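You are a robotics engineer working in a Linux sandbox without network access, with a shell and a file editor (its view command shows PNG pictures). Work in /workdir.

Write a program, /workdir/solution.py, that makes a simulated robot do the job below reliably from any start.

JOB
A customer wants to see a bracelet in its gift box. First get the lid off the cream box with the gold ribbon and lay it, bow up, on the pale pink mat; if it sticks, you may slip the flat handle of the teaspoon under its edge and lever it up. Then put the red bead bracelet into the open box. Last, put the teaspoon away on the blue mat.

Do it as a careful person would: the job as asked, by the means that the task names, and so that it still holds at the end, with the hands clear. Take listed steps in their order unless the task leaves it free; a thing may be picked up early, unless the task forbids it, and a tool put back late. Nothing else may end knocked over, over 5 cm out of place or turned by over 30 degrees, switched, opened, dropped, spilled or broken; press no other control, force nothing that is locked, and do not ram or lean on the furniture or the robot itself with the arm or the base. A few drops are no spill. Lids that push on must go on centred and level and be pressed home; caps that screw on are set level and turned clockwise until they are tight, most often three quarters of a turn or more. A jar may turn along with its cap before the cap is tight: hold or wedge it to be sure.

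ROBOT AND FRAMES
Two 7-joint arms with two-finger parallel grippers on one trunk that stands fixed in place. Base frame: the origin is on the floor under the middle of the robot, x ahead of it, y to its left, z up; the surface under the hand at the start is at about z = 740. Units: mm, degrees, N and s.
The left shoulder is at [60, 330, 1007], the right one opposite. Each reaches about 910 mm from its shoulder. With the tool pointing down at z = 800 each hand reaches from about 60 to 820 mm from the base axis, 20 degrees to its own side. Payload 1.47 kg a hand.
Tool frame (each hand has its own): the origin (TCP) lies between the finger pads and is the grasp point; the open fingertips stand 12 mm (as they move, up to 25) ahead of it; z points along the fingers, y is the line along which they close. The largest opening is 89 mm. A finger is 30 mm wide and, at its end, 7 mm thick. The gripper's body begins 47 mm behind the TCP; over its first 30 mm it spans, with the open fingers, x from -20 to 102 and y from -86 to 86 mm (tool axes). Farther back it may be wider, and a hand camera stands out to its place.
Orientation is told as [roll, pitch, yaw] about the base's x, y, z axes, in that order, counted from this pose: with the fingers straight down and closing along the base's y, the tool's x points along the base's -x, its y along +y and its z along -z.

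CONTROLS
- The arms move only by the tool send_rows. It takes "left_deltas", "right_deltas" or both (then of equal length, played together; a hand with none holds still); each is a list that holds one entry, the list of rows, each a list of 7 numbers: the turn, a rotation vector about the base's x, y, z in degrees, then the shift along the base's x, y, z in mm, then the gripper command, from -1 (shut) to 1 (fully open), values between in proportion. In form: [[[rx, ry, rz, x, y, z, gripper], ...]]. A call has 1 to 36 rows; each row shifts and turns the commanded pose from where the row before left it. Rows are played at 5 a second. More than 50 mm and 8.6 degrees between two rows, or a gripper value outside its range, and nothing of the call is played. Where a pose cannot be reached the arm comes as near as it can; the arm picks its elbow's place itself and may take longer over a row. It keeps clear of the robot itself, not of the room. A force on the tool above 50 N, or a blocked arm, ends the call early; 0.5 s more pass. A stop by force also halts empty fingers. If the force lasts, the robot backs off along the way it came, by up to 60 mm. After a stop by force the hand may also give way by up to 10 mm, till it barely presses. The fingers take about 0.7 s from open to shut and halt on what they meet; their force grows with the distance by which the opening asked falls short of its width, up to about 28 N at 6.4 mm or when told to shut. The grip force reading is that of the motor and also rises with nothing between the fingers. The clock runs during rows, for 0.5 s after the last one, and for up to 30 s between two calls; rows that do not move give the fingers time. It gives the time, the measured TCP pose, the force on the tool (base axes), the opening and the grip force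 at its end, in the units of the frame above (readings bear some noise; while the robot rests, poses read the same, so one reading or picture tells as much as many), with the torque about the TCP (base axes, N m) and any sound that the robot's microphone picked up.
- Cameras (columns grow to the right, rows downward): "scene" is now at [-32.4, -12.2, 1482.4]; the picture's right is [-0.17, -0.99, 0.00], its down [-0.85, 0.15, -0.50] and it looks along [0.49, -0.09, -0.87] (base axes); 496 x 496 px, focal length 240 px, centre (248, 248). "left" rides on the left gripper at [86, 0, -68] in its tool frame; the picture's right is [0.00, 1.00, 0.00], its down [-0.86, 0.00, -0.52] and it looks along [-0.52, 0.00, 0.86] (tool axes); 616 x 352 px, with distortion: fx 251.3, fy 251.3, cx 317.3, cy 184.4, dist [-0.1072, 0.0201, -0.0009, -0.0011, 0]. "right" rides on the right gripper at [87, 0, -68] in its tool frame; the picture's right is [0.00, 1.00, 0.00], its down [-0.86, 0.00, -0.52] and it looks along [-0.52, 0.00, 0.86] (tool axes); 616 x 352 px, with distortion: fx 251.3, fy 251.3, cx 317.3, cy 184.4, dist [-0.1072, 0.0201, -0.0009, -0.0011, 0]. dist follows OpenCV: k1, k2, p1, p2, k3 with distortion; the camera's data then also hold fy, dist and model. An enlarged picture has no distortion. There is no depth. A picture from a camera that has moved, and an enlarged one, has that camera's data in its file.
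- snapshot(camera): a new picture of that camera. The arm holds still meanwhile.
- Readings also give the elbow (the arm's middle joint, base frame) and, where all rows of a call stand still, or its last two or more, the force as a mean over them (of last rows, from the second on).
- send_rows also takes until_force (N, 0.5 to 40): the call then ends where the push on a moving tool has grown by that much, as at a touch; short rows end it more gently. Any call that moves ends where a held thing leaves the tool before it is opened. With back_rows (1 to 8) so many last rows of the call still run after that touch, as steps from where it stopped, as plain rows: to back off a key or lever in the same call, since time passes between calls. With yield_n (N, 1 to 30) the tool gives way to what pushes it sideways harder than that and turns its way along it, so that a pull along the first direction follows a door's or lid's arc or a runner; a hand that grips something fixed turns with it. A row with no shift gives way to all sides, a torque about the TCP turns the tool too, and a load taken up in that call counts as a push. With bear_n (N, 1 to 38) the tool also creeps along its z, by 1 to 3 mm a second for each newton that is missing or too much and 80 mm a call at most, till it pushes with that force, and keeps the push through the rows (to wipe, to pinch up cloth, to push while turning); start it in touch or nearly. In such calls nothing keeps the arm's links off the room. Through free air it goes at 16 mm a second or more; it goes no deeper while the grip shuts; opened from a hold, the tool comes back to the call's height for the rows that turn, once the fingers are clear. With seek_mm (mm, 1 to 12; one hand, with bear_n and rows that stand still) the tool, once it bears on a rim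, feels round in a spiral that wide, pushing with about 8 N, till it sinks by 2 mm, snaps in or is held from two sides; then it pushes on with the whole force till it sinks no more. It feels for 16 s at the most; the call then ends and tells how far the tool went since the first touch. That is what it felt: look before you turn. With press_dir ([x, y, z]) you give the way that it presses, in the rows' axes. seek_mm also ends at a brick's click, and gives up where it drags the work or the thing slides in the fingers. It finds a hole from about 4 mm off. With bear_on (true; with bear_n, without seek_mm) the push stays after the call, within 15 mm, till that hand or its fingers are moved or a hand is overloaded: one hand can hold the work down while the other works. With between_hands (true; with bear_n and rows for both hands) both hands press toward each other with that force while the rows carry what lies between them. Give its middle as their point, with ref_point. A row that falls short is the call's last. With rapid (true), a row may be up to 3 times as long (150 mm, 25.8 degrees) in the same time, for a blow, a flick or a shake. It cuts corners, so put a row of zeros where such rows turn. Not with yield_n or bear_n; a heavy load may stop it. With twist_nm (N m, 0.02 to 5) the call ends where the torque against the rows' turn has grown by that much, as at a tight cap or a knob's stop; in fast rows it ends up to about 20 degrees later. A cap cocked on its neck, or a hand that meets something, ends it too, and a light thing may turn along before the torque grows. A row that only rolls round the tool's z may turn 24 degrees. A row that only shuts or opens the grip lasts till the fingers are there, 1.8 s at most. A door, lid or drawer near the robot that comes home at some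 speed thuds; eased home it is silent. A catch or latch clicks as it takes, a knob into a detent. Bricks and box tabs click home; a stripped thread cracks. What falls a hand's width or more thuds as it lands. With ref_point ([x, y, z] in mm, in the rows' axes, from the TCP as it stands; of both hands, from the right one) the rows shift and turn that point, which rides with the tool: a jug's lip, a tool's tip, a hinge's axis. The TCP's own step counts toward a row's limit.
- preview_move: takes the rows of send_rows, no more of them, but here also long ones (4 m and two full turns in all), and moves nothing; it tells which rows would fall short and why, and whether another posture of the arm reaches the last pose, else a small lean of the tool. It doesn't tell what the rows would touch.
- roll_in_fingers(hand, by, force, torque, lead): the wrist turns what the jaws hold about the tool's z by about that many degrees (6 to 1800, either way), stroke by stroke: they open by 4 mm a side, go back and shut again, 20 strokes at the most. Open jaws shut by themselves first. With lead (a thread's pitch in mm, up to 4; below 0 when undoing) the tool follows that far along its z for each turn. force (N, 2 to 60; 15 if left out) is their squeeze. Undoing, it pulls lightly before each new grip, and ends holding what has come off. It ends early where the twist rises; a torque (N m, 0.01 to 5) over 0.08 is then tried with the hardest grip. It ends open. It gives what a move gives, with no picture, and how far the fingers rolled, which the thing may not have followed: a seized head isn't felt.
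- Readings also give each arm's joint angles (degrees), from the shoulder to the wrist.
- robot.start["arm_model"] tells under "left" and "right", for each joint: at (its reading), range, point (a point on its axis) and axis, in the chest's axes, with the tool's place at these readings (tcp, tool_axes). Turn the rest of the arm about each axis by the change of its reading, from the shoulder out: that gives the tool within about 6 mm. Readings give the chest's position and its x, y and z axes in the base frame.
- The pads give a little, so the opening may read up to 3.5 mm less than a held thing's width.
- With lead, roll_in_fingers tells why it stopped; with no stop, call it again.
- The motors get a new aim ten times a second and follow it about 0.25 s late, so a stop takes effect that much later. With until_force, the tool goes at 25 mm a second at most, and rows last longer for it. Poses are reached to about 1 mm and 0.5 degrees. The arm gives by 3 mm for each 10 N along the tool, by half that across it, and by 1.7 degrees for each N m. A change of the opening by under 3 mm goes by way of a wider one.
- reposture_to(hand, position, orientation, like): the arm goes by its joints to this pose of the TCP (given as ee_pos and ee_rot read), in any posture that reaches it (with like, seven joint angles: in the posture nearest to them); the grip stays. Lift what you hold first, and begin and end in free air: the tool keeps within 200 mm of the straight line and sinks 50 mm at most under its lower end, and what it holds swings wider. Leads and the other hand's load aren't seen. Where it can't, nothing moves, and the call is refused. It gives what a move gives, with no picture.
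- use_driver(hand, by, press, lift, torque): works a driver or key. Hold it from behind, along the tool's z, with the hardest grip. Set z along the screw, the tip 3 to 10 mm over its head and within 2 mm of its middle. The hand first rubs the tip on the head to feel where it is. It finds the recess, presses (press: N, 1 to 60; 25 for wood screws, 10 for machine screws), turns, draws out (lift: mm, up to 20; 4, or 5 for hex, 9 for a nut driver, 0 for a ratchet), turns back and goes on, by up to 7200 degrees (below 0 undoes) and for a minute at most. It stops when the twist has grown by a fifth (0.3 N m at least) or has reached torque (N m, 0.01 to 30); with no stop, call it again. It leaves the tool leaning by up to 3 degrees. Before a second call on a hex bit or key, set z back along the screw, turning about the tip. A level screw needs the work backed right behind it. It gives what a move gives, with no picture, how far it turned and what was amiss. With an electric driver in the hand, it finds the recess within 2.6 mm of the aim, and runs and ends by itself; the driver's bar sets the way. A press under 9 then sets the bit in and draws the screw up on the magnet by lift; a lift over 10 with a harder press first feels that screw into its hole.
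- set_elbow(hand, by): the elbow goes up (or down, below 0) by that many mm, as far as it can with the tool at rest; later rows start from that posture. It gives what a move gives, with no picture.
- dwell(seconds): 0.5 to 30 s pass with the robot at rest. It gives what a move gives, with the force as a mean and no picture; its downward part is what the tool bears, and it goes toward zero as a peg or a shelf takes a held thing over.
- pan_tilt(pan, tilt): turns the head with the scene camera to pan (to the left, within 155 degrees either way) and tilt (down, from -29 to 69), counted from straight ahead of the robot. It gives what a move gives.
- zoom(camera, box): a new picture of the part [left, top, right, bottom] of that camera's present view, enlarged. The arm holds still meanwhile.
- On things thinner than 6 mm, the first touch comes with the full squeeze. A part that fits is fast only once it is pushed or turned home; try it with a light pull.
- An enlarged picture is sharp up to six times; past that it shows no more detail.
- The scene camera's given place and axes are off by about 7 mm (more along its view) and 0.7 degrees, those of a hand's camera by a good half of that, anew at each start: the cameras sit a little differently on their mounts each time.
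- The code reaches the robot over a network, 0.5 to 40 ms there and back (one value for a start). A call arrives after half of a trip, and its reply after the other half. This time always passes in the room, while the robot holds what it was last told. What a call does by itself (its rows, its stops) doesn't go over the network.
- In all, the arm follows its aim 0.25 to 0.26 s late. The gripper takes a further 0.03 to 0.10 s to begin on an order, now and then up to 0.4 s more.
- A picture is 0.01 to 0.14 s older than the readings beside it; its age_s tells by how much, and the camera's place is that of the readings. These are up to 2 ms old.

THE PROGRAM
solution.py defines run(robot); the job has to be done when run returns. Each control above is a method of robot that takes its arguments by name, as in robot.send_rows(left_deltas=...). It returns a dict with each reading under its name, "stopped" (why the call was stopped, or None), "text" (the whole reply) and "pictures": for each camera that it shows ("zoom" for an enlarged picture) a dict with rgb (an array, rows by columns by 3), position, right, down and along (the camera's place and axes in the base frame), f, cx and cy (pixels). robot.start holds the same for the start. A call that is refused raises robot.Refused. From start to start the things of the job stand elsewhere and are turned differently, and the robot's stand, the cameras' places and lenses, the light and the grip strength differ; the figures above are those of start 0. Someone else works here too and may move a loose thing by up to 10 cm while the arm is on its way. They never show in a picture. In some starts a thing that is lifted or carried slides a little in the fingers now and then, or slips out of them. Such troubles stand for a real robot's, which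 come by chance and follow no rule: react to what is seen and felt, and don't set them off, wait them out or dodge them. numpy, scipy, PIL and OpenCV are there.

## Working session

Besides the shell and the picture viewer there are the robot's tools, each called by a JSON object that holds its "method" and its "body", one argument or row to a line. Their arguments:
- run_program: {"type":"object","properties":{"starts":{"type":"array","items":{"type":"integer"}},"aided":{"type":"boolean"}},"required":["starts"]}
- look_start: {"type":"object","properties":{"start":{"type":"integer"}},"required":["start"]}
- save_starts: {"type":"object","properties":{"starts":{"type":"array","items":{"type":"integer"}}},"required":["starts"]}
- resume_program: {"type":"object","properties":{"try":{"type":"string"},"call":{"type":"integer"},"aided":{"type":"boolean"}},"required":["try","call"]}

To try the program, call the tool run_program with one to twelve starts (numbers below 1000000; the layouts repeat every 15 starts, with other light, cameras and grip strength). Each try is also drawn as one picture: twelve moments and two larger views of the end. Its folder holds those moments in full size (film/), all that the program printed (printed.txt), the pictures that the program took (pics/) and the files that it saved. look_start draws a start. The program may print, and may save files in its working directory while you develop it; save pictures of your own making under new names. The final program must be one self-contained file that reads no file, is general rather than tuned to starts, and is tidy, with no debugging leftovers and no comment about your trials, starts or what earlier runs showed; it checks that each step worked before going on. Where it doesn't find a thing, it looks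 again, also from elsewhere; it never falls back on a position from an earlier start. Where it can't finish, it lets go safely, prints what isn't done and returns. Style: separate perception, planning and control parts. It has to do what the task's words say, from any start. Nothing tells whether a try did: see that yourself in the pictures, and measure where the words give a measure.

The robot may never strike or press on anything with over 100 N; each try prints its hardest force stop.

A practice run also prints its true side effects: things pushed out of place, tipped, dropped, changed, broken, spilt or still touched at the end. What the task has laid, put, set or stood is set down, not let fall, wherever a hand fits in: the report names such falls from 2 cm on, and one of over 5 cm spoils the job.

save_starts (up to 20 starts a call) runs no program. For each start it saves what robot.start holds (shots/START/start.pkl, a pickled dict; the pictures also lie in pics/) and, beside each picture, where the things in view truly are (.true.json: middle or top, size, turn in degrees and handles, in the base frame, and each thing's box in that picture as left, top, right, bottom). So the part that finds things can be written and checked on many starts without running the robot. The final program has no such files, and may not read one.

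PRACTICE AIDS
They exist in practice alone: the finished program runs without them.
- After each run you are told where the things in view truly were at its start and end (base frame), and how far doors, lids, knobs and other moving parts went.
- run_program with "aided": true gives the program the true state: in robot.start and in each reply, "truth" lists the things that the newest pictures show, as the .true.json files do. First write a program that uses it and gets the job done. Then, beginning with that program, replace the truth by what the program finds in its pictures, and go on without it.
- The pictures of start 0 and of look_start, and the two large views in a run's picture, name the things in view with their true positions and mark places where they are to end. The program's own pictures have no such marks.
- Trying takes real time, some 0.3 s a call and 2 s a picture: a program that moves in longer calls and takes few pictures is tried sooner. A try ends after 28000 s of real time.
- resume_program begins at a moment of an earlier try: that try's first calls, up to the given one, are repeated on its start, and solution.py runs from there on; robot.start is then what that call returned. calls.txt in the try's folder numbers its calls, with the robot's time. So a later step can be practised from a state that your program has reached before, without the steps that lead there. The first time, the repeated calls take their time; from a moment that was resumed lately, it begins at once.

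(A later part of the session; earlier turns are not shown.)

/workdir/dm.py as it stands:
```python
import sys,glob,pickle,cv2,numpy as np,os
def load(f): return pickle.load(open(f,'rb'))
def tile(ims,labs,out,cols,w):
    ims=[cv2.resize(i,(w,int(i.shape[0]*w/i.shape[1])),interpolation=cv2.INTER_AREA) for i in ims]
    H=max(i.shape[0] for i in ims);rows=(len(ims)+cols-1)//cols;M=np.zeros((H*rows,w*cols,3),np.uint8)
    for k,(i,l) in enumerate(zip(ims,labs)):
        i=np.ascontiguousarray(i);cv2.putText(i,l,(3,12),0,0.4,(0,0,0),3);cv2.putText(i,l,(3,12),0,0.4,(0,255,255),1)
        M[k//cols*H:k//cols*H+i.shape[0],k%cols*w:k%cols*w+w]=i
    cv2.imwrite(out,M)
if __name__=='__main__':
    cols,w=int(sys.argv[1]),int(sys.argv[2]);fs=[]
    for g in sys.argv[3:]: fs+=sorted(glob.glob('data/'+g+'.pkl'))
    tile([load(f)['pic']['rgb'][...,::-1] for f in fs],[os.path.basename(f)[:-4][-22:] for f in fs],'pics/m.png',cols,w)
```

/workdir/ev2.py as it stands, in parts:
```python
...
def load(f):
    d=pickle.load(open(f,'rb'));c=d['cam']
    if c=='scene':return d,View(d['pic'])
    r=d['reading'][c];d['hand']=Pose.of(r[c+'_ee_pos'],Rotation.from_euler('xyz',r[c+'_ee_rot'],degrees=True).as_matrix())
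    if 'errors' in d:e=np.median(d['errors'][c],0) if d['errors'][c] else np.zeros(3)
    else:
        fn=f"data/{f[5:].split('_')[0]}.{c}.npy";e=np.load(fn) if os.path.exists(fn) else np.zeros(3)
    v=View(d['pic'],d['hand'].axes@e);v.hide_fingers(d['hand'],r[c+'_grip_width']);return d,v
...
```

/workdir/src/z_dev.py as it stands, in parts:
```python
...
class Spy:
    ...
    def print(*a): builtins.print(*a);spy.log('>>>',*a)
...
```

{"method": "run_program", "body": {
  "starts": [151,153,154,155,156,157,158,159],
  "aided": true
}}

```text
start 151: the program ran to its end; ended at 166 s after 116 calls; force stops 0; side effects: none; picture: runs/019_start151/film.png
truly, at the start (base frame, mm): box lid middle [590.0, 50.0, 782.0], turned 90.0 degrees; pink bead mat middle [388.0, -348.0, 742.0], turned 89.0 degrees; red stock bracelet middle [453.0, 275.0, 744.0], turned -56.0 degrees; gift box middle [590.0, 50.0, 761.0], turned 90.0 degrees; bead spoon middle [270.0, 277.0, 747.0], turned 7.0 degrees; blue bead mat middle [358.0, 18.0, 742.0], turned 89.0 degrees; purple bracelet middle [630.0, 245.0, 852.0], turned 90.0 degrees; spring bead stopper middle [396.0, -77.0, 749.0], turned 45.0 degrees; spring bead stopper middle [437.0, -24.0, 749.0], turned 80.0 degrees; bracelet arm middle [630.0, 220.0, 810.0], turned 90.0 degrees; long ruler middle [320.0, 18.0, 745.0], turned 95.0 degrees; teal jar cap middle [600.0, 400.0, 809.0], turned 90.0 degrees; measuring jug middle [460.0, 490.0, 812.0], turned 30.0 degrees; teal bead jar middle [600.0, 400.0, 776.0], turned 90.0 degrees; short ruler middle [300.0, -335.0, 745.0], turned 88.0 degrees; coral jar cap middle [615.0, 475.0, 809.0], turned 90.0 degrees
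truly, at the end (base frame, mm): box lid middle [421.0, -345.0, 770.0], turned 99.0 degrees; pink bead mat middle [388.0, -348.0, 742.0], turned 89.0 degrees; red stock bracelet middle [585.0, 52.0, 748.0], turned 36.0 degrees; gift box middle [587.0, 51.0, 761.0], turned 90.0 degrees; bead spoon middle [397.0, 47.0, 751.0], turned 80.0 degrees; blue bead mat middle [358.0, 18.0, 742.0], turned 89.0 degrees; wire script pendant middle [366.0, -581.0, 1108.0], turned 90.0 degrees; measuring jug middle [460.0, 490.0, 812.0], turned 30.0 degrees; short ruler middle [300.0, -335.0, 745.0], turned 88.0 degrees
truly, parts that move: far bead box lid turns from 0 (shut) to 115 (open) degrees: -0 at the start, -0 to -0 on the way, -0 at the end; near bead box lid turns from 0 (shut) to 115 (open) degrees: -0 at the start, -0 to -0 on the way, -0 at the end; blue link turns from 0 (shut) to 75 (open) degrees: 0 at the start, 0 to 0 on the way, 0 at the end; red link turns from 0 (shut) to 75 (open) degrees: 0 at the start, 0 to 0 on the way, 0 at the end; red link turns from 0 (shut) to 75 (open) degrees: -0 at the start, -0 to -0 on the way, -0 at the end; red link turns from 0 (shut) to 75 (open) degrees: 0 at the start, 0 to 0 on the way, 0 at the end
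Trying again: the spoon is no longer seen where it was.
The lid is on the pink mat, the bracelet in the box and the spoon on the blue mat.
id 5754c16_3e52

start 153: the program ran to its end; ended at 181 s after 123 calls; force stops 0; side effects: none; picture: runs/019_start153/film.png
truly, at the start (base frame, mm): box lid middle [790.0, 50.0, 782.0], turned 90.0 degrees; pink bead mat middle [588.0, -348.0, 742.0], turned 89.0 degrees; red stock bracelet middle [716.0, 266.0, 744.0], turned -22.0 degrees; gift box middle [790.0, 50.0, 761.0], turned 90.0 degrees; bead spoon middle [476.0, 260.0, 747.0], turned 29.0 degrees; blue bead mat middle [558.0, 18.0, 742.0], turned 89.0 degrees; long ruler middle [520.0, 19.0, 745.0], turned 95.0 degrees; spring bead stopper middle [596.0, -77.0, 749.0], turned 45.0 degrees; short ruler middle [500.0, -335.0, 745.0], turned 88.0 degrees; spring bead stopper middle [637.0, -24.0, 749.0], turned 80.0 degrees; measuring jug middle [660.0, 490.0, 812.0], turned 30.0 degrees
truly, at the end (base frame, mm): box lid middle [598.0, -264.0, 770.0], turned 101.0 degrees; pink bead mat middle [588.0, -348.0, 742.0], turned 89.0 degrees; red stock bracelet middle [788.0, 52.0, 748.0], turned 78.0 degrees; gift box middle [790.0, 51.0, 761.0], turned 105.0 degrees; bead spoon middle [603.0, 71.0, 751.0], turned 75.0 degrees; blue bead mat middle [558.0, 18.0, 742.0], turned 89.0 degrees
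truly, parts that move: far bead box lid turns from 0 (shut) to 115 (open) degrees: -0 at the start, -0 to -0 on the way, -0 at the end; cleaner lid turns from 0 (shut) to 100 (open) degrees: -0 at the start, -0 to -0 on the way, -0 at the end
Trying again: it slipped out of the fingers.
The lid is on the pink mat, the bracelet in the box and the spoon on the blue mat.
id 5eeebd9_3748

start 154: the program ran to its end; ended at 151 s after 99 calls; force stops 0; side effects: none; picture: runs/019_start154/film.png
truly, at the start (base frame, mm): box lid middle [740.0, 50.0, 782.0], turned 90.0 degrees; pink bead mat middle [538.0, -348.0, 742.0], turned 89.0 degrees; red stock bracelet middle [659.0, 259.0, 744.0], turned -85.0 degrees; gift box middle [740.0, 50.0, 761.0], turned 90.0 degrees; bead spoon middle [430.0, 291.0, 747.0], turned 10.0 degrees; blue bead mat middle [508.0, 18.0, 742.0], turned 89.0 degrees; spring bead stopper middle [546.0, -77.0, 749.0], turned 45.0 degrees; long ruler middle [470.0, 18.0, 745.0], turned 95.0 degrees; spring bead stopper middle [587.0, -24.0, 749.0], turned 80.0 degrees; short ruler middle [450.0, -335.0, 745.0], turned 88.0 degrees; measuring jug middle [610.0, 490.0, 812.0], turned 30.0 degrees; purple bracelet middle [780.0, 245.0, 852.0], turned 90.0 degrees; teal jar cap middle [750.0, 400.0, 809.0], turned 90.0 degrees; bracelet arm middle [780.0, 220.0, 810.0], turned 90.0 degrees; teal bead jar middle [750.0, 400.0, 776.0], turned 90.0 degrees; coral jar cap middle [765.0, 475.0, 809.0], turned 90.0 degrees
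truly, at the end (base frame, mm): box lid middle [576.0, -296.0, 770.0], turned 108.0 degrees; pink bead mat middle [538.0, -348.0, 742.0], turned 89.0 degrees; red stock bracelet middle [741.0, 53.0, 748.0], turned 14.0 degrees; gift box middle [740.0, 50.0, 761.0], turned 90.0 degrees; bead spoon middle [560.0, 51.0, 751.0], turned 70.0 degrees; blue bead mat middle [508.0, 18.0, 742.0], turned 89.0 degrees
truly, parts that move: far bead box lid turns from 0 (shut) to 115 (open) degrees: -0 at the start, -0 to -0 on the way, -0 at the end; cleaner lid turns from 0 (shut) to 100 (open) degrees: -0 at the start, -0 to -0 on the way, -0 at the end
The lid is on the pink mat, the bracelet in the box and the spoon on the blue mat.
id 4c692a3_cc7f

start 155: the program ran to its end; ended at 156 s after 99 calls; force stops 0; side effects: none; picture: runs/019_start155/film.png
truly, at the start (base frame, mm): box lid middle [790.0, 50.0, 782.0], turned 90.0 degrees; pink bead mat middle [588.0, -348.0, 742.0], turned 89.0 degrees; red stock bracelet middle [632.0, 258.0, 744.0], turned 6.0 degrees; gift box middle [790.0, 50.0, 761.0], turned 90.0 degrees; bead spoon middle [503.0, 260.0, 747.0], turned -178.0 degrees; blue bead mat middle [558.0, 18.0, 742.0], turned 89.0 degrees; spring bead stopper middle [596.0, -77.0, 749.0], turned 45.0 degrees; short ruler middle [500.0, -335.0, 745.0], turned 88.0 degrees; long ruler middle [520.0, 19.0, 745.0], turned 95.0 degrees; measuring jug middle [660.0, 490.0, 812.0], turned 30.0 degrees; spring bead stopper middle [637.0, -24.0, 749.0], turned 80.0 degrees; purple bracelet middle [830.0, 245.0, 852.0], turned 90.0 degrees; teal jar cap middle [800.0, 400.0, 809.0], turned 90.0 degrees; bracelet arm middle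 [830.0, 220.0, 810.0], turned 90.0 degrees; teal bead jar middle [800.0, 400.0, 776.0], turned 90.0 degrees
truly, at the end (base frame, mm): box lid middle [619.0, -285.0, 770.0], turned 111.0 degrees; pink bead mat middle [588.0, -348.0, 742.0], turned 89.0 degrees; red stock bracelet middle [786.0, 50.0, 748.0], turned 109.0 degrees; gift box middle [788.0, 51.0, 761.0], turned 105.0 degrees; bead spoon middle [600.0, 54.0, 751.0], turned -103.0 degrees; blue bead mat middle [558.0, 18.0, 742.0], turned 89.0 degrees
truly, parts that move: far bead box lid turns from 0 (shut) to 115 (open) degrees: -0 at the start, -0 to -0 on the way, -0 at the end; cleaner lid turns from 0 (shut) to 100 (open) degrees: -0 at the start, -0 to -0 on the way, -0 at the end
The lid is on the pink mat, the bracelet in the box and the spoon on the blue mat.
id 500dc41_3483

start 156: the program ran to its end; ended at 177 s after 115 calls; force stops 0; side effects: none; picture: runs/019_start156/film.png
truly, at the start (base frame, mm): box lid middle [790.0, 100.0, 782.0], turned 90.0 degrees; pink bead mat middle [588.0, -298.0, 742.0], turned 89.0 degrees; red stock bracelet middle [680.0, 310.0, 744.0], turned 90.0 degrees; gift box middle [790.0, 100.0, 761.0], turned 90.0 degrees; bead spoon middle [505.0, 307.0, 747.0], turned -160.0 degrees; blue bead mat middle [558.0, 68.0, 742.0], turned 89.0 degrees; long ruler middle [520.0, 69.0, 745.0], turned 95.0 degrees; measuring jug middle [660.0, 540.0, 812.0], turned 30.0 degrees; spring bead stopper middle [596.0, -27.0, 749.0], turned 45.0 degrees; short ruler middle [500.0, -285.0, 745.0], turned 88.0 degrees; purple bracelet middle [830.0, 295.0, 852.0], turned 90.0 degrees; spring bead stopper middle [637.0, 26.0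, 749.0], turned 80.0 degrees; teal jar cap middle [800.0, 450.0, 809.0], turned 90.0 degrees
truly, at the end (base frame, mm): box lid middle [625.0, -279.0, 770.0], turned 112.0 degrees; pink bead mat middle [588.0, -298.0, 742.0], turned 89.0 degrees; red stock bracelet middle [786.0, 100.0, 748.0], turned -170.0 degrees; gift box middle [790.0, 101.0, 761.0], turned 105.0 degrees; bead spoon middle [596.0, 106.0, 751.0], turned -101.0 degrees; blue bead mat middle [558.0, 68.0, 742.0], turned 89.0 degrees
truly, parts that move: far bead box lid turns from 0 (shut) to 115 (open) degrees: -0 at the start, -0 to -0 on the way, -0 at the end; cleaner lid turns from 0 (shut) to 100 (open) degrees: -0 at the start, -0 to -0 on the way, -0 at the end
Trying again: the spoon is no longer seen where it was.
The lid is on the pink mat, the bracelet in the box and the spoon on the blue mat.
id 5775c02_f0f6

start 157: the program ran to its end; ended at 158 s after 102 calls; force stops 0; side effects: none; picture: runs/019_start157/film.png
truly, at the start (base frame, mm): box lid middle [740.0, 100.0, 782.0], turned 90.0 degrees; pink bead mat middle [538.0, -298.0, 742.0], turned 89.0 degrees; red stock bracelet middle [645.0, 329.0, 744.0], turned 101.0 degrees; gift box middle [740.0, 100.0, 761.0], turned 90.0 degrees; bead spoon middle [394.0, 329.0, 747.0], turned 140.0 degrees; blue bead mat middle [508.0, 68.0, 742.0], turned 89.0 degrees; measuring jug middle [610.0, 540.0, 812.0], turned 30.0 degrees; spring bead stopper middle [546.0, -27.0, 749.0], turned 45.0 degrees; long ruler middle [470.0, 68.0, 745.0], turned 95.0 degrees; short ruler middle [450.0, -285.0, 745.0], turned 88.0 degrees; purple bracelet middle [780.0, 295.0, 852.0], turned 90.0 degrees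; teal jar cap middle [750.0, 450.0, 809.0], turned 90.0 degrees; spring bead stopper middle [587.0, 26.0, 749.0], turned 80.0 degrees; teal bead jar middle [750.0, 450.0, 776.0], turned 90.0 degrees; coral jar cap middle [765.0, 525.0, 809.0], turned 90.0 degrees; bracelet arm middle [780.0, 270.0, 810.0], turned 90.0 degrees
truly, at the end (base frame, mm): box lid middle [571.0, -293.0, 770.0], turned 100.0 degrees; pink bead mat middle [538.0, -298.0, 742.0], turned 89.0 degrees; red stock bracelet middle [737.0, 99.0, 748.0], turned -160.0 degrees; gift box middle [739.0, 99.0, 761.0], turned 90.0 degrees; bead spoon middle [533.0, 118.0, 751.0], turned 95.0 degrees; blue bead mat middle [508.0, 68.0, 742.0], turned 89.0 degrees
truly, parts that move: far bead box lid turns from 0 (shut) to 115 (open) degrees: -0 at the start, -0 to -0 on the way, -0 at the end; cleaner lid turns from 0 (shut) to 100 (open) degrees: -0 at the start, -0 to -0 on the way, -0 at the end
The lid is on the pink mat, the bracelet in the box and the spoon on the blue mat.
id 52b5f16_1265

start 158: the program ran to its end; ended at 164 s after 113 calls; force stops 0; side effects: none; picture: runs/019_start158/film.png
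truly, at the start (base frame, mm): box lid middle [740.0, 100.0, 782.0], turned 90.0 degrees; pink bead mat middle [538.0, -298.0, 742.0], turned 89.0 degrees; red stock bracelet middle [639.0, 322.0, 744.0], turned -81.0 degrees; gift box middle [740.0, 100.0, 761.0], turned 90.0 degrees; bead spoon middle [400.0, 350.0, 747.0], turned -10.0 degrees; blue bead mat middle [508.0, 68.0, 742.0], turned 89.0 degrees; short ruler middle [450.0, -285.0, 745.0], turned 88.0 degrees; spring bead stopper middle [546.0, -27.0, 749.0], turned 45.0 degrees; long ruler middle [470.0, 68.0, 745.0], turned 95.0 degrees; spring bead stopper middle [587.0, 26.0, 749.0], turned 80.0 degrees; purple bracelet middle [780.0, 295.0, 852.0], turned 90.0 degrees; measuring jug middle [610.0, 540.0, 812.0], turned 30.0 degrees
truly, at the end (base frame, mm): box lid middle [571.0, -300.0, 770.0], turned 109.0 degrees; pink bead mat middle [538.0, -298.0, 742.0], turned 89.0 degrees; red stock bracelet middle [737.0, 102.0, 748.0], turned 13.0 degrees; gift box middle [739.0, 102.0, 761.0], turned 91.0 degrees; bead spoon middle [532.0, 139.0, 751.0], turned -77.0 degrees; blue bead mat middle [508.0, 68.0, 742.0], turned 89.0 degrees
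truly, parts that move: far bead box lid turns from 0 (shut) to 115 (open) degrees: -0 at the start, -0 to -0 on the way, -0 at the end; cleaner lid turns from 0 (shut) to 100 (open) degrees: -0 at the start, -0 to -0 on the way, -0 at the end
Trying again: the spoon is no longer seen where it was.
The lid is on the pink mat, the bracelet in the box and the spoon on the blue mat.
id 597f838_6bdd

start 159: the program ran to its end; ended at 150 s after 101 calls; force stops 0; side effects: none; picture: runs/019_start159/film.png
truly, at the start (base frame, mm): box lid middle [790.0, 50.0, 782.0], turned 90.0 degrees; pink bead mat middle [588.0, -348.0, 742.0], turned 88.0 degrees; red stock bracelet middle [647.0, 272.0, 744.0], turned 36.0 degrees; gift box middle [790.0, 50.0, 761.0], turned 90.0 degrees; bead spoon middle [520.0, 270.0, 747.0], turned 90.0 degrees; blue bead mat middle [558.0, 18.0, 742.0], turned 89.0 degrees; long ruler middle [520.0, 18.0, 745.0], turned 95.0 degrees; spring bead stopper middle [596.0, -77.0, 749.0], turned 45.0 degrees; spring bead stopper middle [637.0, -24.0, 749.0], turned 80.0 degrees; short ruler middle [500.0, -336.0, 745.0], turned 88.0 degrees; measuring jug middle [660.0, 490.0, 812.0], turned 30.0 degrees
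truly, at the end (base frame, mm): box lid middle [616.0, -281.0, 770.0], turned 100.0 degrees; pink bead mat middle [588.0, -348.0, 742.0], turned 89.0 degrees; red stock bracelet middle [787.0, 53.0, 748.0], turned 134.0 degrees; gift box middle [790.0, 50.0, 761.0], turned 104.0 degrees; bead spoon middle [583.0, 65.0, 751.0], turned 90.0 degrees; blue bead mat middle [558.0, 18.0, 742.0], turned 89.0 degrees
truly, parts that move: far bead box lid turns from 0 (shut) to 115 (open) degrees: -0 at the start, -0 to -0 on the way, -0 at the end; cleaner lid turns from 0 (shut) to 100 (open) degrees: -0 at the start, -0 to -0 on the way, -0 at the end
The lid is on the pink mat, the bracelet in the box and the spoon on the blue mat.
id 453065c_f1a2
```

```bash
cd /workdir; python sl.py 8 | cut -c1-220
```

```text
== 4c692a3_cc7f.log mount {'left': [([ 5.7,  3.9, -8. ]), ([ 6.8,  6.1, -7.6]), ([ 6.3,  6.1, -7.1])], 'right': [([-0.5,  0.7, -3.9]), ([ 0.3,  0.3, -3.5])]} real s 266
== 52b5f16_1265.log mount {'left': [([-8.5, -1.3,  3.3]), ([-9.5, -0.5,  3.6]), ([-9.6, -1.1,  3.9])], 'right': [([ 3.5, -0.9, -2.5]), ([ 3.8,  0.1, -2.1])]} real s 271
== 500dc41_3483.log mount {'left': [([ 7.3, -2.7, -8.1]), ([ 5.9, -2.7, -8. ]), ([ 5.3, -1.9, -8. ])], 'right': [([-1.4, -2.8,  1.2]), ([-1.8, -2. ,  0.9])]} real s 272
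== 5754c16_3e52.log mount {'left': [([ 5.9,  2.4, -2.5]), ([ 7.2,  1.6, -1.9]), ([ 7. ,  1.9, -2.1])], 'right': [([ 2.1,  0.6, -4. ])]} real s 296
    67 box_bracelet.lower_into_box.feel l t95 [603.0, 42.0, 793.5] [-28, 0, 62] F1 w 13.9 [-22, 47, 52, 112, -82, 27, -34] stopped in row 17 (left hand): the force on the tool changed by as much as was asked; the command
    68 box_bracelet.lower_into_box.feel l t97 [602.9, 42.2, 776.6] [-28, 0, 62] F4 w 13.8 [-21, 48, 50, 111, -85, 26, -32]
    69 box_bracelet.let_go.release.grip l t98 [602.4, 42.2, 775.1] [-28, 0, 62] F1 w 24.0 [-21, 48, 50, 111, -85, 26, -32]
    88 PIC 31 left snapshot put_spoon_away.pick     see spoon
    87 put_spoon_away.pick.descend.feel l t124 [266.8, 273.5, 793.0] [-3, -7, -172] F1 w 31.9 [-16, -30, 39, 171, 27, 44, 5]
    >>> Trying again: the spoon is no longer seen where it was.
== 453065c_f1a2.log mount {'left': [([ 2. , -1.3, -5.7]), ([ 3.2, -1.1, -5.3]), ([ 3.4, -0.9, -5.6])], 'right': [([-0.4, -0.5, -2.4]), ([-0.7, -1.2, -2.2])]} real s 260
== 597f838_6bdd.log mount {'left': [([-4.5, -0.1,  1.2]), ([-3.6,  0.7,  1.5]), ([-3.6,  0.8,  1.6])], 'right': [([ 2.8,  4.4, -3.8]), ([ 3.3,  3.6, -3.8])]} real s 288
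    86 PIC 31 left snapshot put_spoon_away.pick     see spoon
    85 put_spoon_away.pick.descend.feel l t127 [394.0, 352.1, 791.7] [0, 0, 170] F1 w 31.7 [1, -5, -5, 156, 0, 29, -13]
    >>> Trying again: the spoon is no longer seen where it was.
== 5775c02_f0f6.log mount {'left': [([-0.9, -0.8, -7.2]), ([-1. , -1.9, -7.7]), ([-1.7, -1.9, -7.4])], 'right': [([-0.4, -2.4,  4. ]), ([-1.2, -2.2,  3.5])]} real s 294
    86 PIC 31 left snapshot put_spoon_away.pick     see spoon
    85 put_spoon_away.pick.descend.feel l t129 [511.4, 308.4, 792.1] [0, 0, 21] F1 w 31.3 [16, 14, -13, 132, 5, 34, -160]
    >>> Trying again: the spoon is no longer seen where it was.
== 5eeebd9_3748.log . , -0.6, -4.3]), ([-1.9, -1. , -3.5]), ([-2. , -0.6, -3.4])], 'right': [([-4.2,  2.7,  6.4]), ([-4.2,  1.9,  6.5]), ([-4.3,  1.5,  6.4])]} real s 301
    23 lay_lid.lift.move l t31 [642.3, 46.3, 854.3] [0, 32, 113] F1 w 0.1 [10, 30, 14, 104, 36, 28, -76] stopped in row 10 (left hand): the held thing left the tool; the commanded pose is now the measured one
    23 lay_lid.lift.move l t31 [642.3, 46.3, 854.3] [0, 32, 113] F1 w 0.1 [10, 30, 14, 104, 36, 28, -76] stopped in row 10 (left hand): the held thing left the tool; the commanded pose is now th
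    >>> Trying again: it slipped out of the fingers.
```

View /workdir/runs/019_start153/film.png

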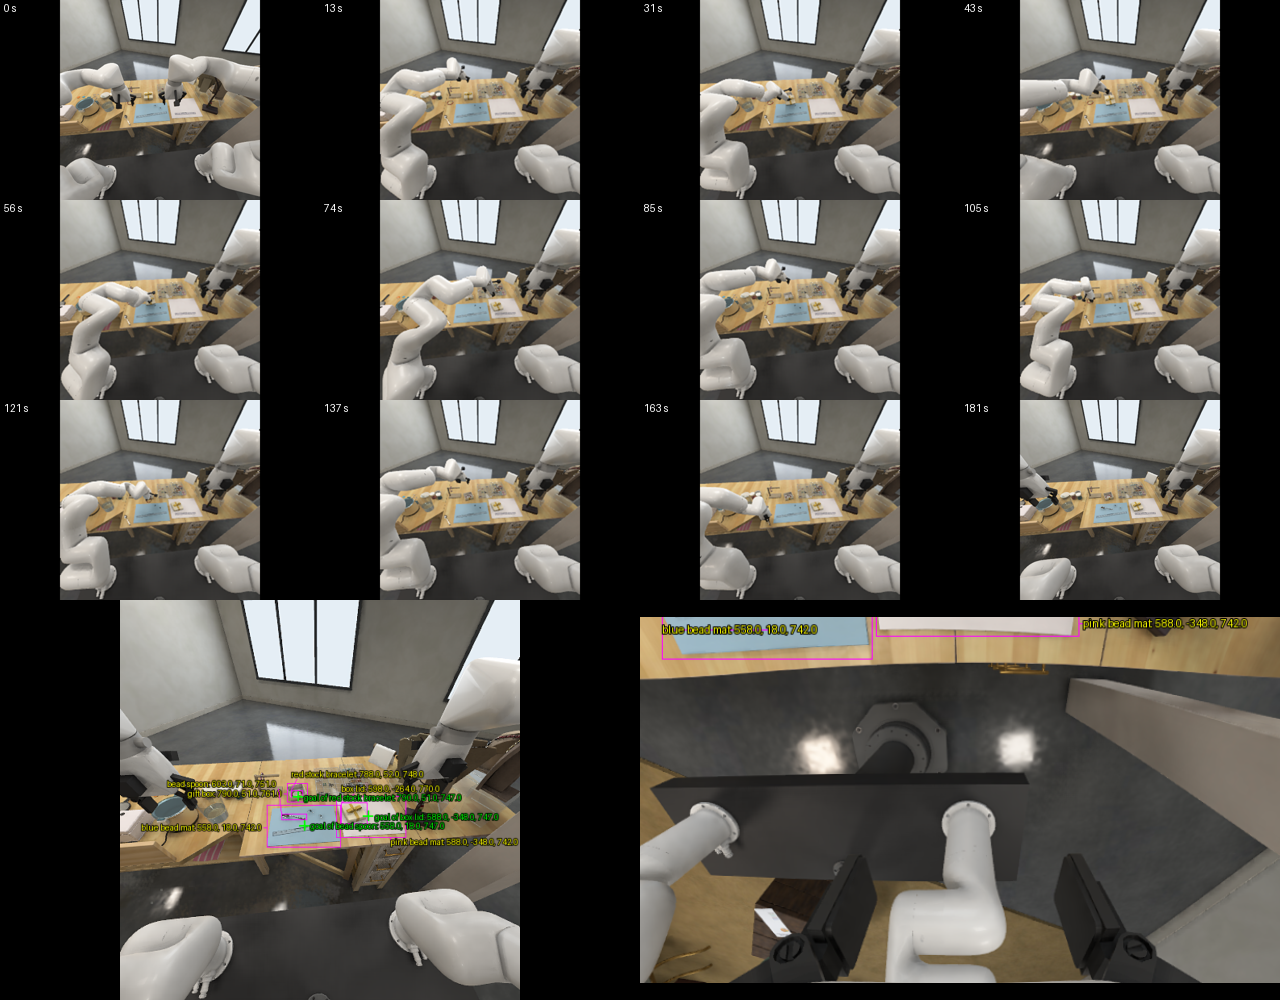

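```bash
cd /workdir && for i in 5754c16_3e52 597f838_6bdd 5775c02_f0f6; do echo == $i; grep -B9 -A1 ">>> Trying" data/$i.log | cut -c1-150; done; ls data/5754c16_3e52_31* data/597f838_6bdd_31* data/5775c02_f0f6_31*; python dm.py 3 616 'data/5754c16_3e52_3[01]*' 'data/597f838_6bdd_3[01]*' 'data/5775c02_f0f6_3[01]*'
```

```text
== 5754c16_3e52
    see spoon [269.9 274.4 748. ] y9 t0 s0.85 err[-0.1 -2.6  0. ]
84 put_spoon_away.pick.go.travel l t119 [282.7, 267.6, 979.7] [-3, -7, -171] F1 w 88.8 [-19, -49, 26, 149, 17, 85, 4]
85 put_spoon_away.pick.move l t121 [264.6, 272.7, 852.4] [-4, -8, -171] F1 w 31.9 [-15, -43, 33, 167, 24, 62, 4]
86 PIC 30 left snapshot put_spoon_away.pick
    see spoon [270.1 276.3 748. ] y8 t0 s0.86 err[ 0.1 -0.7  0. ]
87 put_spoon_away.pick.descend.feel l t124 [266.8, 273.5, 793.0] [-3, -7, -172] F1 w 31.9 [-16, -30, 39, 171, 27, 44, 5]
    true bead spoon [320.0, 241.0, 747.0] 3.0 tilt 18
88 PIC 31 left snapshot put_spoon_away.pick
    see spoon
>>> Trying again: the spoon is no longer seen where it was.
89 let_go.withdraw.move l t127 [290.5, 265.7, 979.2] [-3, -7, -172] F1 w 31.9 [-19, -47, 27, 148, 17, 84, 4]
== 597f838_6bdd
    see spoon [400.5 351.  748. ] y350 t0 s0.79 err[0.5 1.  0. ]
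82 put_spoon_away.pick.go.travel l t121 [393.0, 352.0, 980.0] [0, 0, 170] F1 w 88.9 [0, -28, -3, 141, -2, 66, -12]
83 put_spoon_away.pick.move l t124 [391.9, 353.1, 849.1] [0, 0, 170] F0 w 31.7 [0, -15, -4, 154, -2, 41, -13]
84 PIC 30 left snapshot put_spoon_away.pick
    see spoon [401.4 350.1 748. ] y350 t0 s0.75 err[1.4 0.1 0. ]
85 put_spoon_away.pick.descend.feel l t127 [394.0, 352.1, 791.7] [0, 0, 170] F1 w 31.7 [1, -5, -5, 156, 0, 29, -13]
    true bead spoon [464.0, 291.0, 747.0] -18.0 tilt 18
86 PIC 31 left snapshot put_spoon_away.pick
    see spoon
>>> Trying again: the spoon is no longer seen where it was.
87 let_go.withdraw.move l t130 [393.9, 352.7, 980.0] [0, 0, 170] F1 w 31.7 [0, -27, -4, 140, -2, 67, -12]
== 5775c02_f0f6
81 put_spoon_away.pick.go.travel l t123 [511.9, 310.5, 979.8] [0, 0, 20] F1 w 89.1 [13, -4, -10, 119, 0, 65, -157]
82 put_spoon_away.pick.move l t125 [511.4, 311.6, 849.6] [0, 0, 21] F1 w 31.3 [12, 6, -10, 130, 1, 43, -158]
83 PIC 30 left snapshot put_spoon_away.pick
    see spoon [504.7 305.5 748. ] y201 t0 s0.88 err[-0.3 -1.5  0. ]
84 put_spoon_away.pick.descend.move l t126 [513.2, 308.3, 849.8] [0, 0, 21] F1 w 31.3 [12, 7, -9, 130, 1, 43, -158]
85 put_spoon_away.pick.descend.feel l t129 [511.4, 308.4, 792.1] [0, 0, 21] F1 w 31.3 [16, 14, -13, 132, 5, 34, -160]
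    true bead spoon [560.0, 307.0, 747.0] -160.0 tilt 0
86 PIC 31 left snapshot put_spoon_away.pick
    see spoon
>>> Trying again: the spoon is no longer seen where it was.
87 let_go.withdraw.move l t132 [511.8, 308.1, 982.6] [0, 0, 21] F2 w 31.3 [16, -4, -12, 119, -1, 65, -155]
data/5754c16_3e52_31_put_spoon_away-pick.pkl
data/5775c02_f0f6_31_put_spoon_away-pick.pkl
data/597f838_6bdd_31_put_spoon_away-pick.pklTraceback (most recent call last):
  File "/workdir/dm.py", line 13, in <module>
    tile([load(f)['pic']['rgb'][...,::-1] for f in fs],[os.path.basename(f)[:-4][-22:] for f in fs],'pics/m.png',cols,w)
    ~~~~^^^^^^^^^^^^^^^^^^^^^^^^^^^^^^^^^^^^^^^^^^^^^^^^^^^^^^^^^^^^^^^^^^^^^^^^^^^^^^^^^^^^^^^^^^^^^^^^^^^^^^^^^^^^^^^^
  File "/workdir/dm.py", line 5, in tile
    H=max(i.shape[0] for i in ims);rows=(len(ims)+cols-1)//cols;M=np.zeros((H*rows,w*cols,3),np.uint8)
ValueError: max() iterable argument is empty
```

{"method": "run_program", "body": {
  "starts": [150,152,160,161,162,163,164],
  "aided": true
}}

```text
start 150: the program ran to its end; ended at 149 s after 102 calls; force stops 0; side effects: none; picture: runs/020_start150/film.png
truly, at the start (base frame, mm): box lid middle [690.0, 50.0, 782.0], turned 90.0 degrees; pink bead mat middle [488.0, -348.0, 742.0], turned 89.0 degrees; red stock bracelet middle [612.0, 294.0, 744.0], turned 85.0 degrees; gift box middle [690.0, 50.0, 761.0], turned 90.0 degrees; bead spoon middle [363.0, 256.0, 747.0], turned 24.0 degrees; blue bead mat middle [458.0, 18.0, 742.0], turned 89.0 degrees; purple bracelet middle [730.0, 245.0, 852.0], turned 90.0 degrees; spring bead stopper middle [496.0, -77.0, 749.0], turned 45.0 degrees; measuring jug middle [560.0, 490.0, 812.0], turned 30.0 degrees;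 long ruler middle [420.0, 18.0, 745.0], turned 95.0 degrees; spring bead stopper middle [537.0, -24.0, 749.0], turned 80.0 degrees; teal jar cap middle [700.0, 400.0, 809.0], turned 90.0 degrees; short ruler middle [400.0, -335.0, 745.0], turned 88.0 degrees; bracelet arm middle [730.0, 220.0, 810.0], turned 90.0 degrees; teal bead jar middle [700.0, 400.0, 776.0], turned 90.0 degrees
truly, at the end (base frame, mm): box lid middle [521.0, -339.0, 770.0], turned 105.0 degrees; pink bead mat middle [488.0, -348.0, 742.0], turned 89.0 degrees; red stock bracelet middle [685.0, 52.0, 748.0], turned -175.0 degrees; gift box middle [690.0, 50.0, 761.0], turned 90.0 degrees; bead spoon middle [510.0, 66.0, 751.0], turned 69.0 degrees; blue bead mat middle [458.0, 18.0, 742.0], turned 89.0 degrees; red link middle [511.0, -691.0, 1140.0], turned to 0.0 degrees (shut 0.0, open 75.0); short ruler middle [400.0, -335.0, 745.0], turned 88.0 degrees
truly, parts that move: near bead box lid turns from 0 (shut) to 115 (open) degrees: -0 at the start, -0 to -0 on the way, -0 at the end; far bead box lid turns from 0 (shut) to 115 (open) degrees: -0 at the start, -0 to -0 on the way, -0 at the end; cleaner lid turns from 0 (shut) to 100 (open) degrees: -0 at the start, -0 to -0 on the way, -0 at the end; red link turns from 0 (shut) to 75 (open) degrees: 0 at the start, 0 to 0 on the way, 0 at the end
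The lid is on the pink mat, the bracelet in the box and the spoon on the blue mat.
id 52c51b3_1da4

start 152: the program ran to its end; ended at 152 s after 102 calls; force stops 0; side effects: none; picture: runs/020_start152/film.png
truly, at the start (base frame, mm): box lid middle [790.0, 0.0, 782.0], turned 90.0 degrees; pink bead mat middle [588.0, -398.0, 742.0], turned 89.0 degrees; red stock bracelet middle [605.0, 228.0, 744.0], turned -107.0 degrees; gift box middle [790.0, 0.0, 761.0], turned 90.0 degrees; bead spoon middle [466.0, 212.0, 747.0], turned 23.0 degrees; blue bead mat middle [558.0, -32.0, 742.0], turned 89.0 degrees; measuring jug middle [660.0, 440.0, 812.0], turned 30.0 degrees; long ruler middle [520.0, -31.0, 745.0], turned 95.0 degrees; purple bracelet middle [830.0, 195.0, 852.0], turned 90.0 degrees; teal jar cap middle [800.0, 350.0, 809.0], turned 90.0 degrees; spring bead stopper middle [596.0, -127.0, 749.0], turned 45.0 degrees; teal bead jar middle [800.0, 350.0, 776.0], turned 90.0 degrees; spring bead stopper middle [637.0, -74.0, 749.0], turned 80.0 degrees; coral jar cap middle [815.0, 425.0, 809.0], turned 90.0 degrees; bracelet arm middle [830.0, 170.0, 810.0], turned 90.0 degrees; short ruler middle [500.0, -385.0, 745.0], turned 88.0 degrees
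truly, at the end (base frame, mm): box lid middle [600.0, -315.0, 770.0], turned 98.0 degrees; pink bead mat middle [588.0, -398.0, 742.0], turned 89.0 degrees; red stock bracelet middle [786.0, 1.0, 748.0], turned -5.0 degrees; gift box middle [784.0, 2.0, 761.0], turned 106.0 degrees; bead spoon middle [593.0, 7.0, 751.0], turned 83.0 degrees; blue bead mat middle [558.0, -32.0, 742.0], turned 89.0 degrees
truly, parts that move: cleaner lid turns from 0 (shut) to 100 (open) degrees: -0 at the start, -0 to -0 on the way, -0 at the end; far bead box lid turns from 0 (shut) to 115 (open) degrees: -0 at the start, -0 to -0 on the way, -0 at the end
The lid is on the pink mat, the bracelet in the box and the spoon on the blue mat.
id 4f026f2_9ebd

start 160: the program ran to its end; ended at 154 s after 102 calls; force stops 0; side effects: none; picture: runs/020_start160/film.png
truly, at the start (base frame, mm): box lid middle [790.0, 50.0, 782.0], turned 90.0 degrees; pink bead mat middle [588.0, -348.0, 742.0], turned 89.0 degrees; red stock bracelet middle [724.0, 258.0, 744.0], turned -96.0 degrees; gift box middle [790.0, 50.0, 761.0], turned 90.0 degrees; bead spoon middle [552.0, 272.0, 747.0], turned -143.0 degrees; blue bead mat middle [558.0, 18.0, 742.0], turned 89.0 degrees; measuring jug middle [660.0, 490.0, 812.0], turned 30.0 degrees; teal jar cap middle [800.0, 400.0, 809.0], turned 90.0 degrees; spring bead stopper middle [596.0, -77.0, 749.0], turned 45.0 degrees; purple bracelet middle [830.0, 245.0, 852.0], turned 90.0 degrees; long ruler middle [520.0, 19.0, 745.0], turned 95.0 degrees; teal bead jar middle [800.0, 400.0, 776.0], turned 90.0 degrees; short ruler middle [500.0, -335.0, 745.0], turned 88.0 degrees; spring bead stopper middle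 [637.0, -24.0, 749.0], turned 80.0 degrees; coral jar cap middle [815.0, 475.0, 809.0], turned 90.0 degrees; bracelet arm middle [830.0, 220.0, 810.0], turned 90.0 degrees
truly, at the end (base frame, mm): box lid middle [617.0, -293.0, 770.0], turned 120.0 degrees; pink bead mat middle [588.0, -348.0, 742.0], turned 89.0 degrees; red stock bracelet middle [789.0, 51.0, 748.0], turned 5.0 degrees; gift box middle [789.0, 52.0, 761.0], turned 106.0 degrees; bead spoon middle [598.0, 73.0, 751.0], turned -99.0 degrees; blue bead mat middle [558.0, 18.0, 742.0], turned 89.0 degrees
truly, parts that move: far bead box lid turns from 0 (shut) to 115 (open) degrees: -0 at the start, -0 to -0 on the way, -0 at the end; cleaner lid turns from 0 (shut) to 100 (open) degrees: -0 at the start, -0 to -0 on the way, -0 at the end
The lid is on the pink mat, the bracelet in the box and the spoon on the blue mat.
id 4c5789d_e2dd

start 161: the program ran to its end; ended at 151 s after 100 calls; force stops 0; side effects: none; picture: runs/020_start161/film.png
truly, at the start (base frame, mm): box lid middle [790.0, 50.0, 782.0], turned 90.0 degrees; pink bead mat middle [588.0, -348.0, 742.0], turned 89.0 degrees; red stock bracelet middle [707.0, 272.0, 744.0], turned -25.0 degrees; gift box middle [790.0, 50.0, 761.0], turned 90.0 degrees; bead spoon middle [486.0, 234.0, 747.0], turned -4.0 degrees; blue bead mat middle [558.0, 18.0, 742.0], turned 89.0 degrees; short ruler middle [500.0, -335.0, 745.0], turned 88.0 degrees; long ruler middle [520.0, 19.0, 745.0], turned 95.0 degrees; spring bead stopper middle [596.0, -77.0, 749.0], turned 45.0 degrees; spring bead stopper middle [637.0, -24.0, 749.0], turned 80.0 degrees; measuring jug middle [660.0, 490.0, 812.0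], turned 30.0 degrees
truly, at the end (base frame, mm): box lid middle [587.0, -280.0, 770.0], turned 120.0 degrees; pink bead mat middle [588.0, -348.0, 742.0], turned 89.0 degrees; red stock bracelet middle [789.0, 50.0, 748.0], turned 73.0 degrees; gift box middle [791.0, 49.0, 761.0], turned 105.0 degrees; bead spoon middle [604.0, 45.0, 751.0], turned 71.0 degrees; blue bead mat middle [558.0, 18.0, 742.0], turned 89.0 degrees
truly, parts that move: far bead box lid turns from 0 (shut) to 115 (open) degrees: -0 at the start, -0 to -0 on the way, -0 at the end
The lid is on the pink mat, the bracelet in the box and the spoon on the blue mat.
id 51e16ca_f3e8

start 162: the program ran to its end; ended at 175 s after 114 calls; force stops 0; side effects: none; picture: runs/020_start162/film.png
truly, at the start (base frame, mm): box lid middle [790.0, 50.0, 782.0], turned 90.0 degrees; pink bead mat middle [588.0, -348.0, 742.0], turned 88.0 degrees; red stock bracelet middle [720.0, 280.0, 744.0], turned -109.0 degrees; gift box middle [790.0, 50.0, 761.0], turned 90.0 degrees; bead spoon middle [546.0, 274.0, 747.0], turned 134.0 degrees; blue bead mat middle [558.0, 18.0, 742.0], turned 89.0 degrees; long ruler middle [520.0, 18.0, 745.0], turned 95.0 degrees; spring bead stopper middle [596.0, -77.0, 749.0], turned 45.0 degrees; spring bead stopper middle [637.0, -24.0, 749.0], turned 80.0 degrees; short ruler middle [500.0, -336.0, 745.0], turned 88.0 degrees
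truly, at the end (base frame, mm): box lid middle [615.0, -290.0, 770.0], turned 110.0 degrees; pink bead mat middle [588.0, -348.0, 742.0], turned 89.0 degrees; red stock bracelet middle [792.0, 52.0, 748.0], turned -11.0 degrees; gift box middle [791.0, 49.0, 761.0], turned 104.0 degrees; bead spoon middle [579.0, 78.0, 751.0], turned 96.0 degrees; blue bead mat middle [558.0, 18.0, 742.0], turned 89.0 degrees
truly, parts that move: far bead box lid turns from 0 (shut) to 115 (open) degrees: -0 at the start, -0 to -0 on the way, -0 at the end; cleaner lid turns from 0 (shut) to 100 (open) degrees: -0 at the start, -0 to -0 on the way, -0 at the end
Trying again: the spoon has been moved.
The lid is on the pink mat, the bracelet in the box and the spoon on the blue mat.
id 5a800ca_a6fe

start 163: the program ran to its end; ended at 152 s after 100 calls; force stops 0; side effects: none; picture: runs/020_start163/film.png
truly, at the start (base frame, mm): box lid middle [790.0, 50.0, 782.0], turned 90.0 degrees; pink bead mat middle [588.0, -348.0, 742.0], turned 88.0 degrees; red stock bracelet middle [635.0, 271.0, 744.0], turned -76.0 degrees; gift box middle [790.0, 50.0, 761.0], turned 90.0 degrees; bead spoon middle [520.0, 270.0, 747.0], turned 90.0 degrees; blue bead mat middle [558.0, 18.0, 742.0], turned 89.0 degrees; spring bead stopper middle [596.0, -77.0, 749.0], turned 45.0 degrees; long ruler middle [520.0, 18.0, 745.0], turned 95.0 degrees; spring bead stopper middle [637.0, -24.0, 749.0], turned 80.0 degrees; short ruler middle [500.0, -336.0, 745.0], turned 88.0 degrees; measuring jug middle [660.0, 490.0, 812.0], turned 30.0 degrees
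truly, at the end (base frame, mm): box lid middle [615.0, -289.0, 770.0], turned 110.0 degrees; pink bead mat middle [588.0, -348.0, 742.0], turned 89.0 degrees; red stock bracelet middle [787.0, 50.0, 748.0], turned 25.0 degrees; gift box middle [788.0, 51.0, 761.0], turned 105.0 degrees; bead spoon middle [586.0, 44.0, 751.0], turned 90.0 degrees; blue bead mat middle [558.0, 18.0, 742.0], turned 89.0 degrees
truly, parts that move: far bead box lid turns from 0 (shut) to 115 (open) degrees: -0 at the start, -0 to -0 on the way, -0 at the end; cleaner lid turns from 0 (shut) to 100 (open) degrees: -0 at the start, -0 to -0 on the way, -0 at the end
The lid is on the pink mat, the bracelet in the box and the spoon on the blue mat.
id 50d30cd_66be

start 164: the program ran to its end; ended at 152 s after 102 calls; force stops 0; side effects: none; picture: runs/020_start164/film.png
truly, at the start (base frame, mm): box lid middle [740.0, 100.0, 782.0], turned 90.0 degrees; pink bead mat middle [538.0, -298.0, 742.0], turned 89.0 degrees; red stock bracelet middle [557.0, 317.0, 744.0], turned 147.0 degrees; gift box middle [740.0, 100.0, 761.0], turned 90.0 degrees; bead spoon middle [413.0, 338.0, 747.0], turned 7.0 degrees; blue bead mat middle [508.0, 68.0, 742.0], turned 89.0 degrees; measuring jug middle [610.0, 540.0, 812.0], turned 30.0 degrees; spring bead stopper middle [546.0, -27.0, 749.0], turned 45.0 degrees; short ruler middle [450.0, -285.0, 745.0], turned 88.0 degrees; long ruler middle [470.0, 68.0, 745.0], turned 95.0 degrees; spring bead stopper middle [587.0, 26.0, 749.0], turned 80.0 degrees; purple bracelet middle [780.0, 295.0, 852.0], turned 90.0 degrees; teal jar cap middle [750.0, 450.0, 809.0], turned 90.0 degrees; teal bead jar middle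 [750.0, 450.0, 776.0], turned 90.0 degrees; coral jar cap middle [765.0, 525.0, 809.0], turned 90.0 degrees; cleaner lid middle [591.0, 720.0, 857.0], turned to -0.0 degrees (shut 0.0, open 100.0)
truly, at the end (base frame, mm): box lid middle [572.0, -301.0, 770.0], turned 109.0 degrees; pink bead mat middle [538.0, -298.0, 742.0], turned 89.0 degrees; red stock bracelet middle [736.0, 102.0, 748.0], turned -116.0 degrees; gift box middle [740.0, 100.0, 761.0], turned 90.0 degrees; bead spoon middle [546.0, 108.0, 751.0], turned 82.0 degrees; blue bead mat middle [508.0, 68.0, 742.0], turned 89.0 degrees
truly, parts that move: cleaner lid turns from 0 (shut) to 100 (open) degrees: -0 at the start, -0 to -0 on the way, -0 at the end; far bead box lid turns from 0 (shut) to 115 (open) degrees: -0 at the start, -0 to -0 on the way, -0 at the end
The lid is on the pink mat, the bracelet in the box and the spoon on the blue mat.
id 521fc8d_6f16
```

```bash
cd /workdir; python sl.py 7 | cut -c1-200; python -c "
import pickle
d=pickle.load(open('shots/0/start.pkl','rb'))
print([j['range'] for j in d['arm_model']['left']['joints']] if 'joints' in d['arm_model']['left'] else d['arm_model']['left'])"
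```

```text
== 50d30cd_66be.log mount {'left': [([ 3.1,  2.9, -3.2]), ([ 3.1,  1.1, -3.2]), ([ 3.3,  1. , -3.1])], 'right': [([ 2. , -0.3, -2.8]), ([ 0.8, -0.1, -2.7])]} real s 271
== 521fc8d_6f16.log mount {'left': [([-2.9,  1.6, -7.7]), ([-1.8,  1.1, -7.3]), ([-2.1,  1.1, -6.8])], 'right': [([ 1.7, -4. , -3.7])]} real s 272
== 4f026f2_9ebd.log .1,  0.6,  0.4]), ([-3.8, -0.3, -0.2]), ([-4.1, -0.3, -0.2])], 'right': [([ 0.1,  0.2, -4.4]), ([-1.4,  1.1, -4.2]), ([-0.6,  1.1, -4.2])]} real s 277
== 4c5789d_e2dd.log mount {'left': [([ 3.2, -1.7,  1.8]), ([ 3.2, -0.8,  1.8]), ([ 2.9, -0.3,  2.5])], 'right': [([-2.9,  4.4, -3. ]), ([-2.1,  4.1, -2.4])]} real s 278
== 52c51b3_1da4.log mount {'left': [([ 4.4, -1.6, -6.6]), ([ 4.2, -0.4, -6.5]), ([ 3.8, -0.2, -5.9])], 'right': [([-1.3,  2.4, -3.4]), ([-1. ,  2.7, -3.9])]} real s 252
== 51e16ca_f3e8.log mount {'left': [([-0.3,  2.8, -1. ]), ([ 0.8,  3.6, -0.8]), ([ 0.7,  3.8, -0.9])], 'right': [([-1.6, -1.5, -7.2])]} real s 252
    73 PIC 25 left zoom box_bracelet.locate.look_down_on     see bracelet [789.9  50.9 743.2] y0 t0 s0.41 err[ 0.9  0.9 -6.3] [789.9  51.  743. ] y0 t0 s0.41 err[ 0.9  1.  -6.5]
== 5a800ca_a6fe.log mount {'left': [([ 1.3,  2. , -6.9]), ([ 2.1,  2.5, -6.2]), ([ 2.3,  2.8, -5.9])], 'right': [([ 1.9,  0.2, -5.3]), ([ 1.7, -0.3, -4.9])]} real s 292
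    87 PIC 31 left snapshot put_spoon_away.pick     see spoon [552.6 328.9 748. ] y174 t0 s0.53 err[-67.4  68.9   0. ]
    86 put_spoon_away.pick.descend.feel l t130 [553.2, 266.6, 791.7] [0, 0, -45] F0 w 31.5 [14, 21, -6, 122, 3, 38, 140]
    >>> Trying again: the spoon has been moved.
{'at': [38.69, -17.29, -15.09, 125.63, -4.69, 71.17, -154.2], 'range': [[-175.0, 175.0], [-116.0, 118.0], [-175.0, 175.0], [-3.0, 181.0], [-175.0, 175.0], [-95.0, 178.0], [-175.0, 175.0]], 'point': [[60.0, 330.0, 0.0], [60.0, 330.0, 0.0], [-8.0, 384.4, 279.8], [38.3, 364.9, 294.8], [355.5, 218.8, 257.3], [355.5, 218.8, 257.3], [423.9, 185.7, 160.3]], 'axis': [[0.0, 0.0, -1.0], [0.6251, 0.7805, 0.0], [0.232, -0.1858, -0.9548], [0.4096, 0.909, -0.0774], [-0.8523, 0.4115, 0.3229], [0.4348, 0.9005, 0.0], [0.0001, 0.0, 1.0]], 'slides': [False, False, False, False, False, False, False], 'tcp': [423.9, 185.7, 10.5], 'tool_axes': [[-1.0, -0.0005, 0.0001], [-0.0005, 1.0, 0.0], [-0.0001, 0.0, -1.0]]}
```

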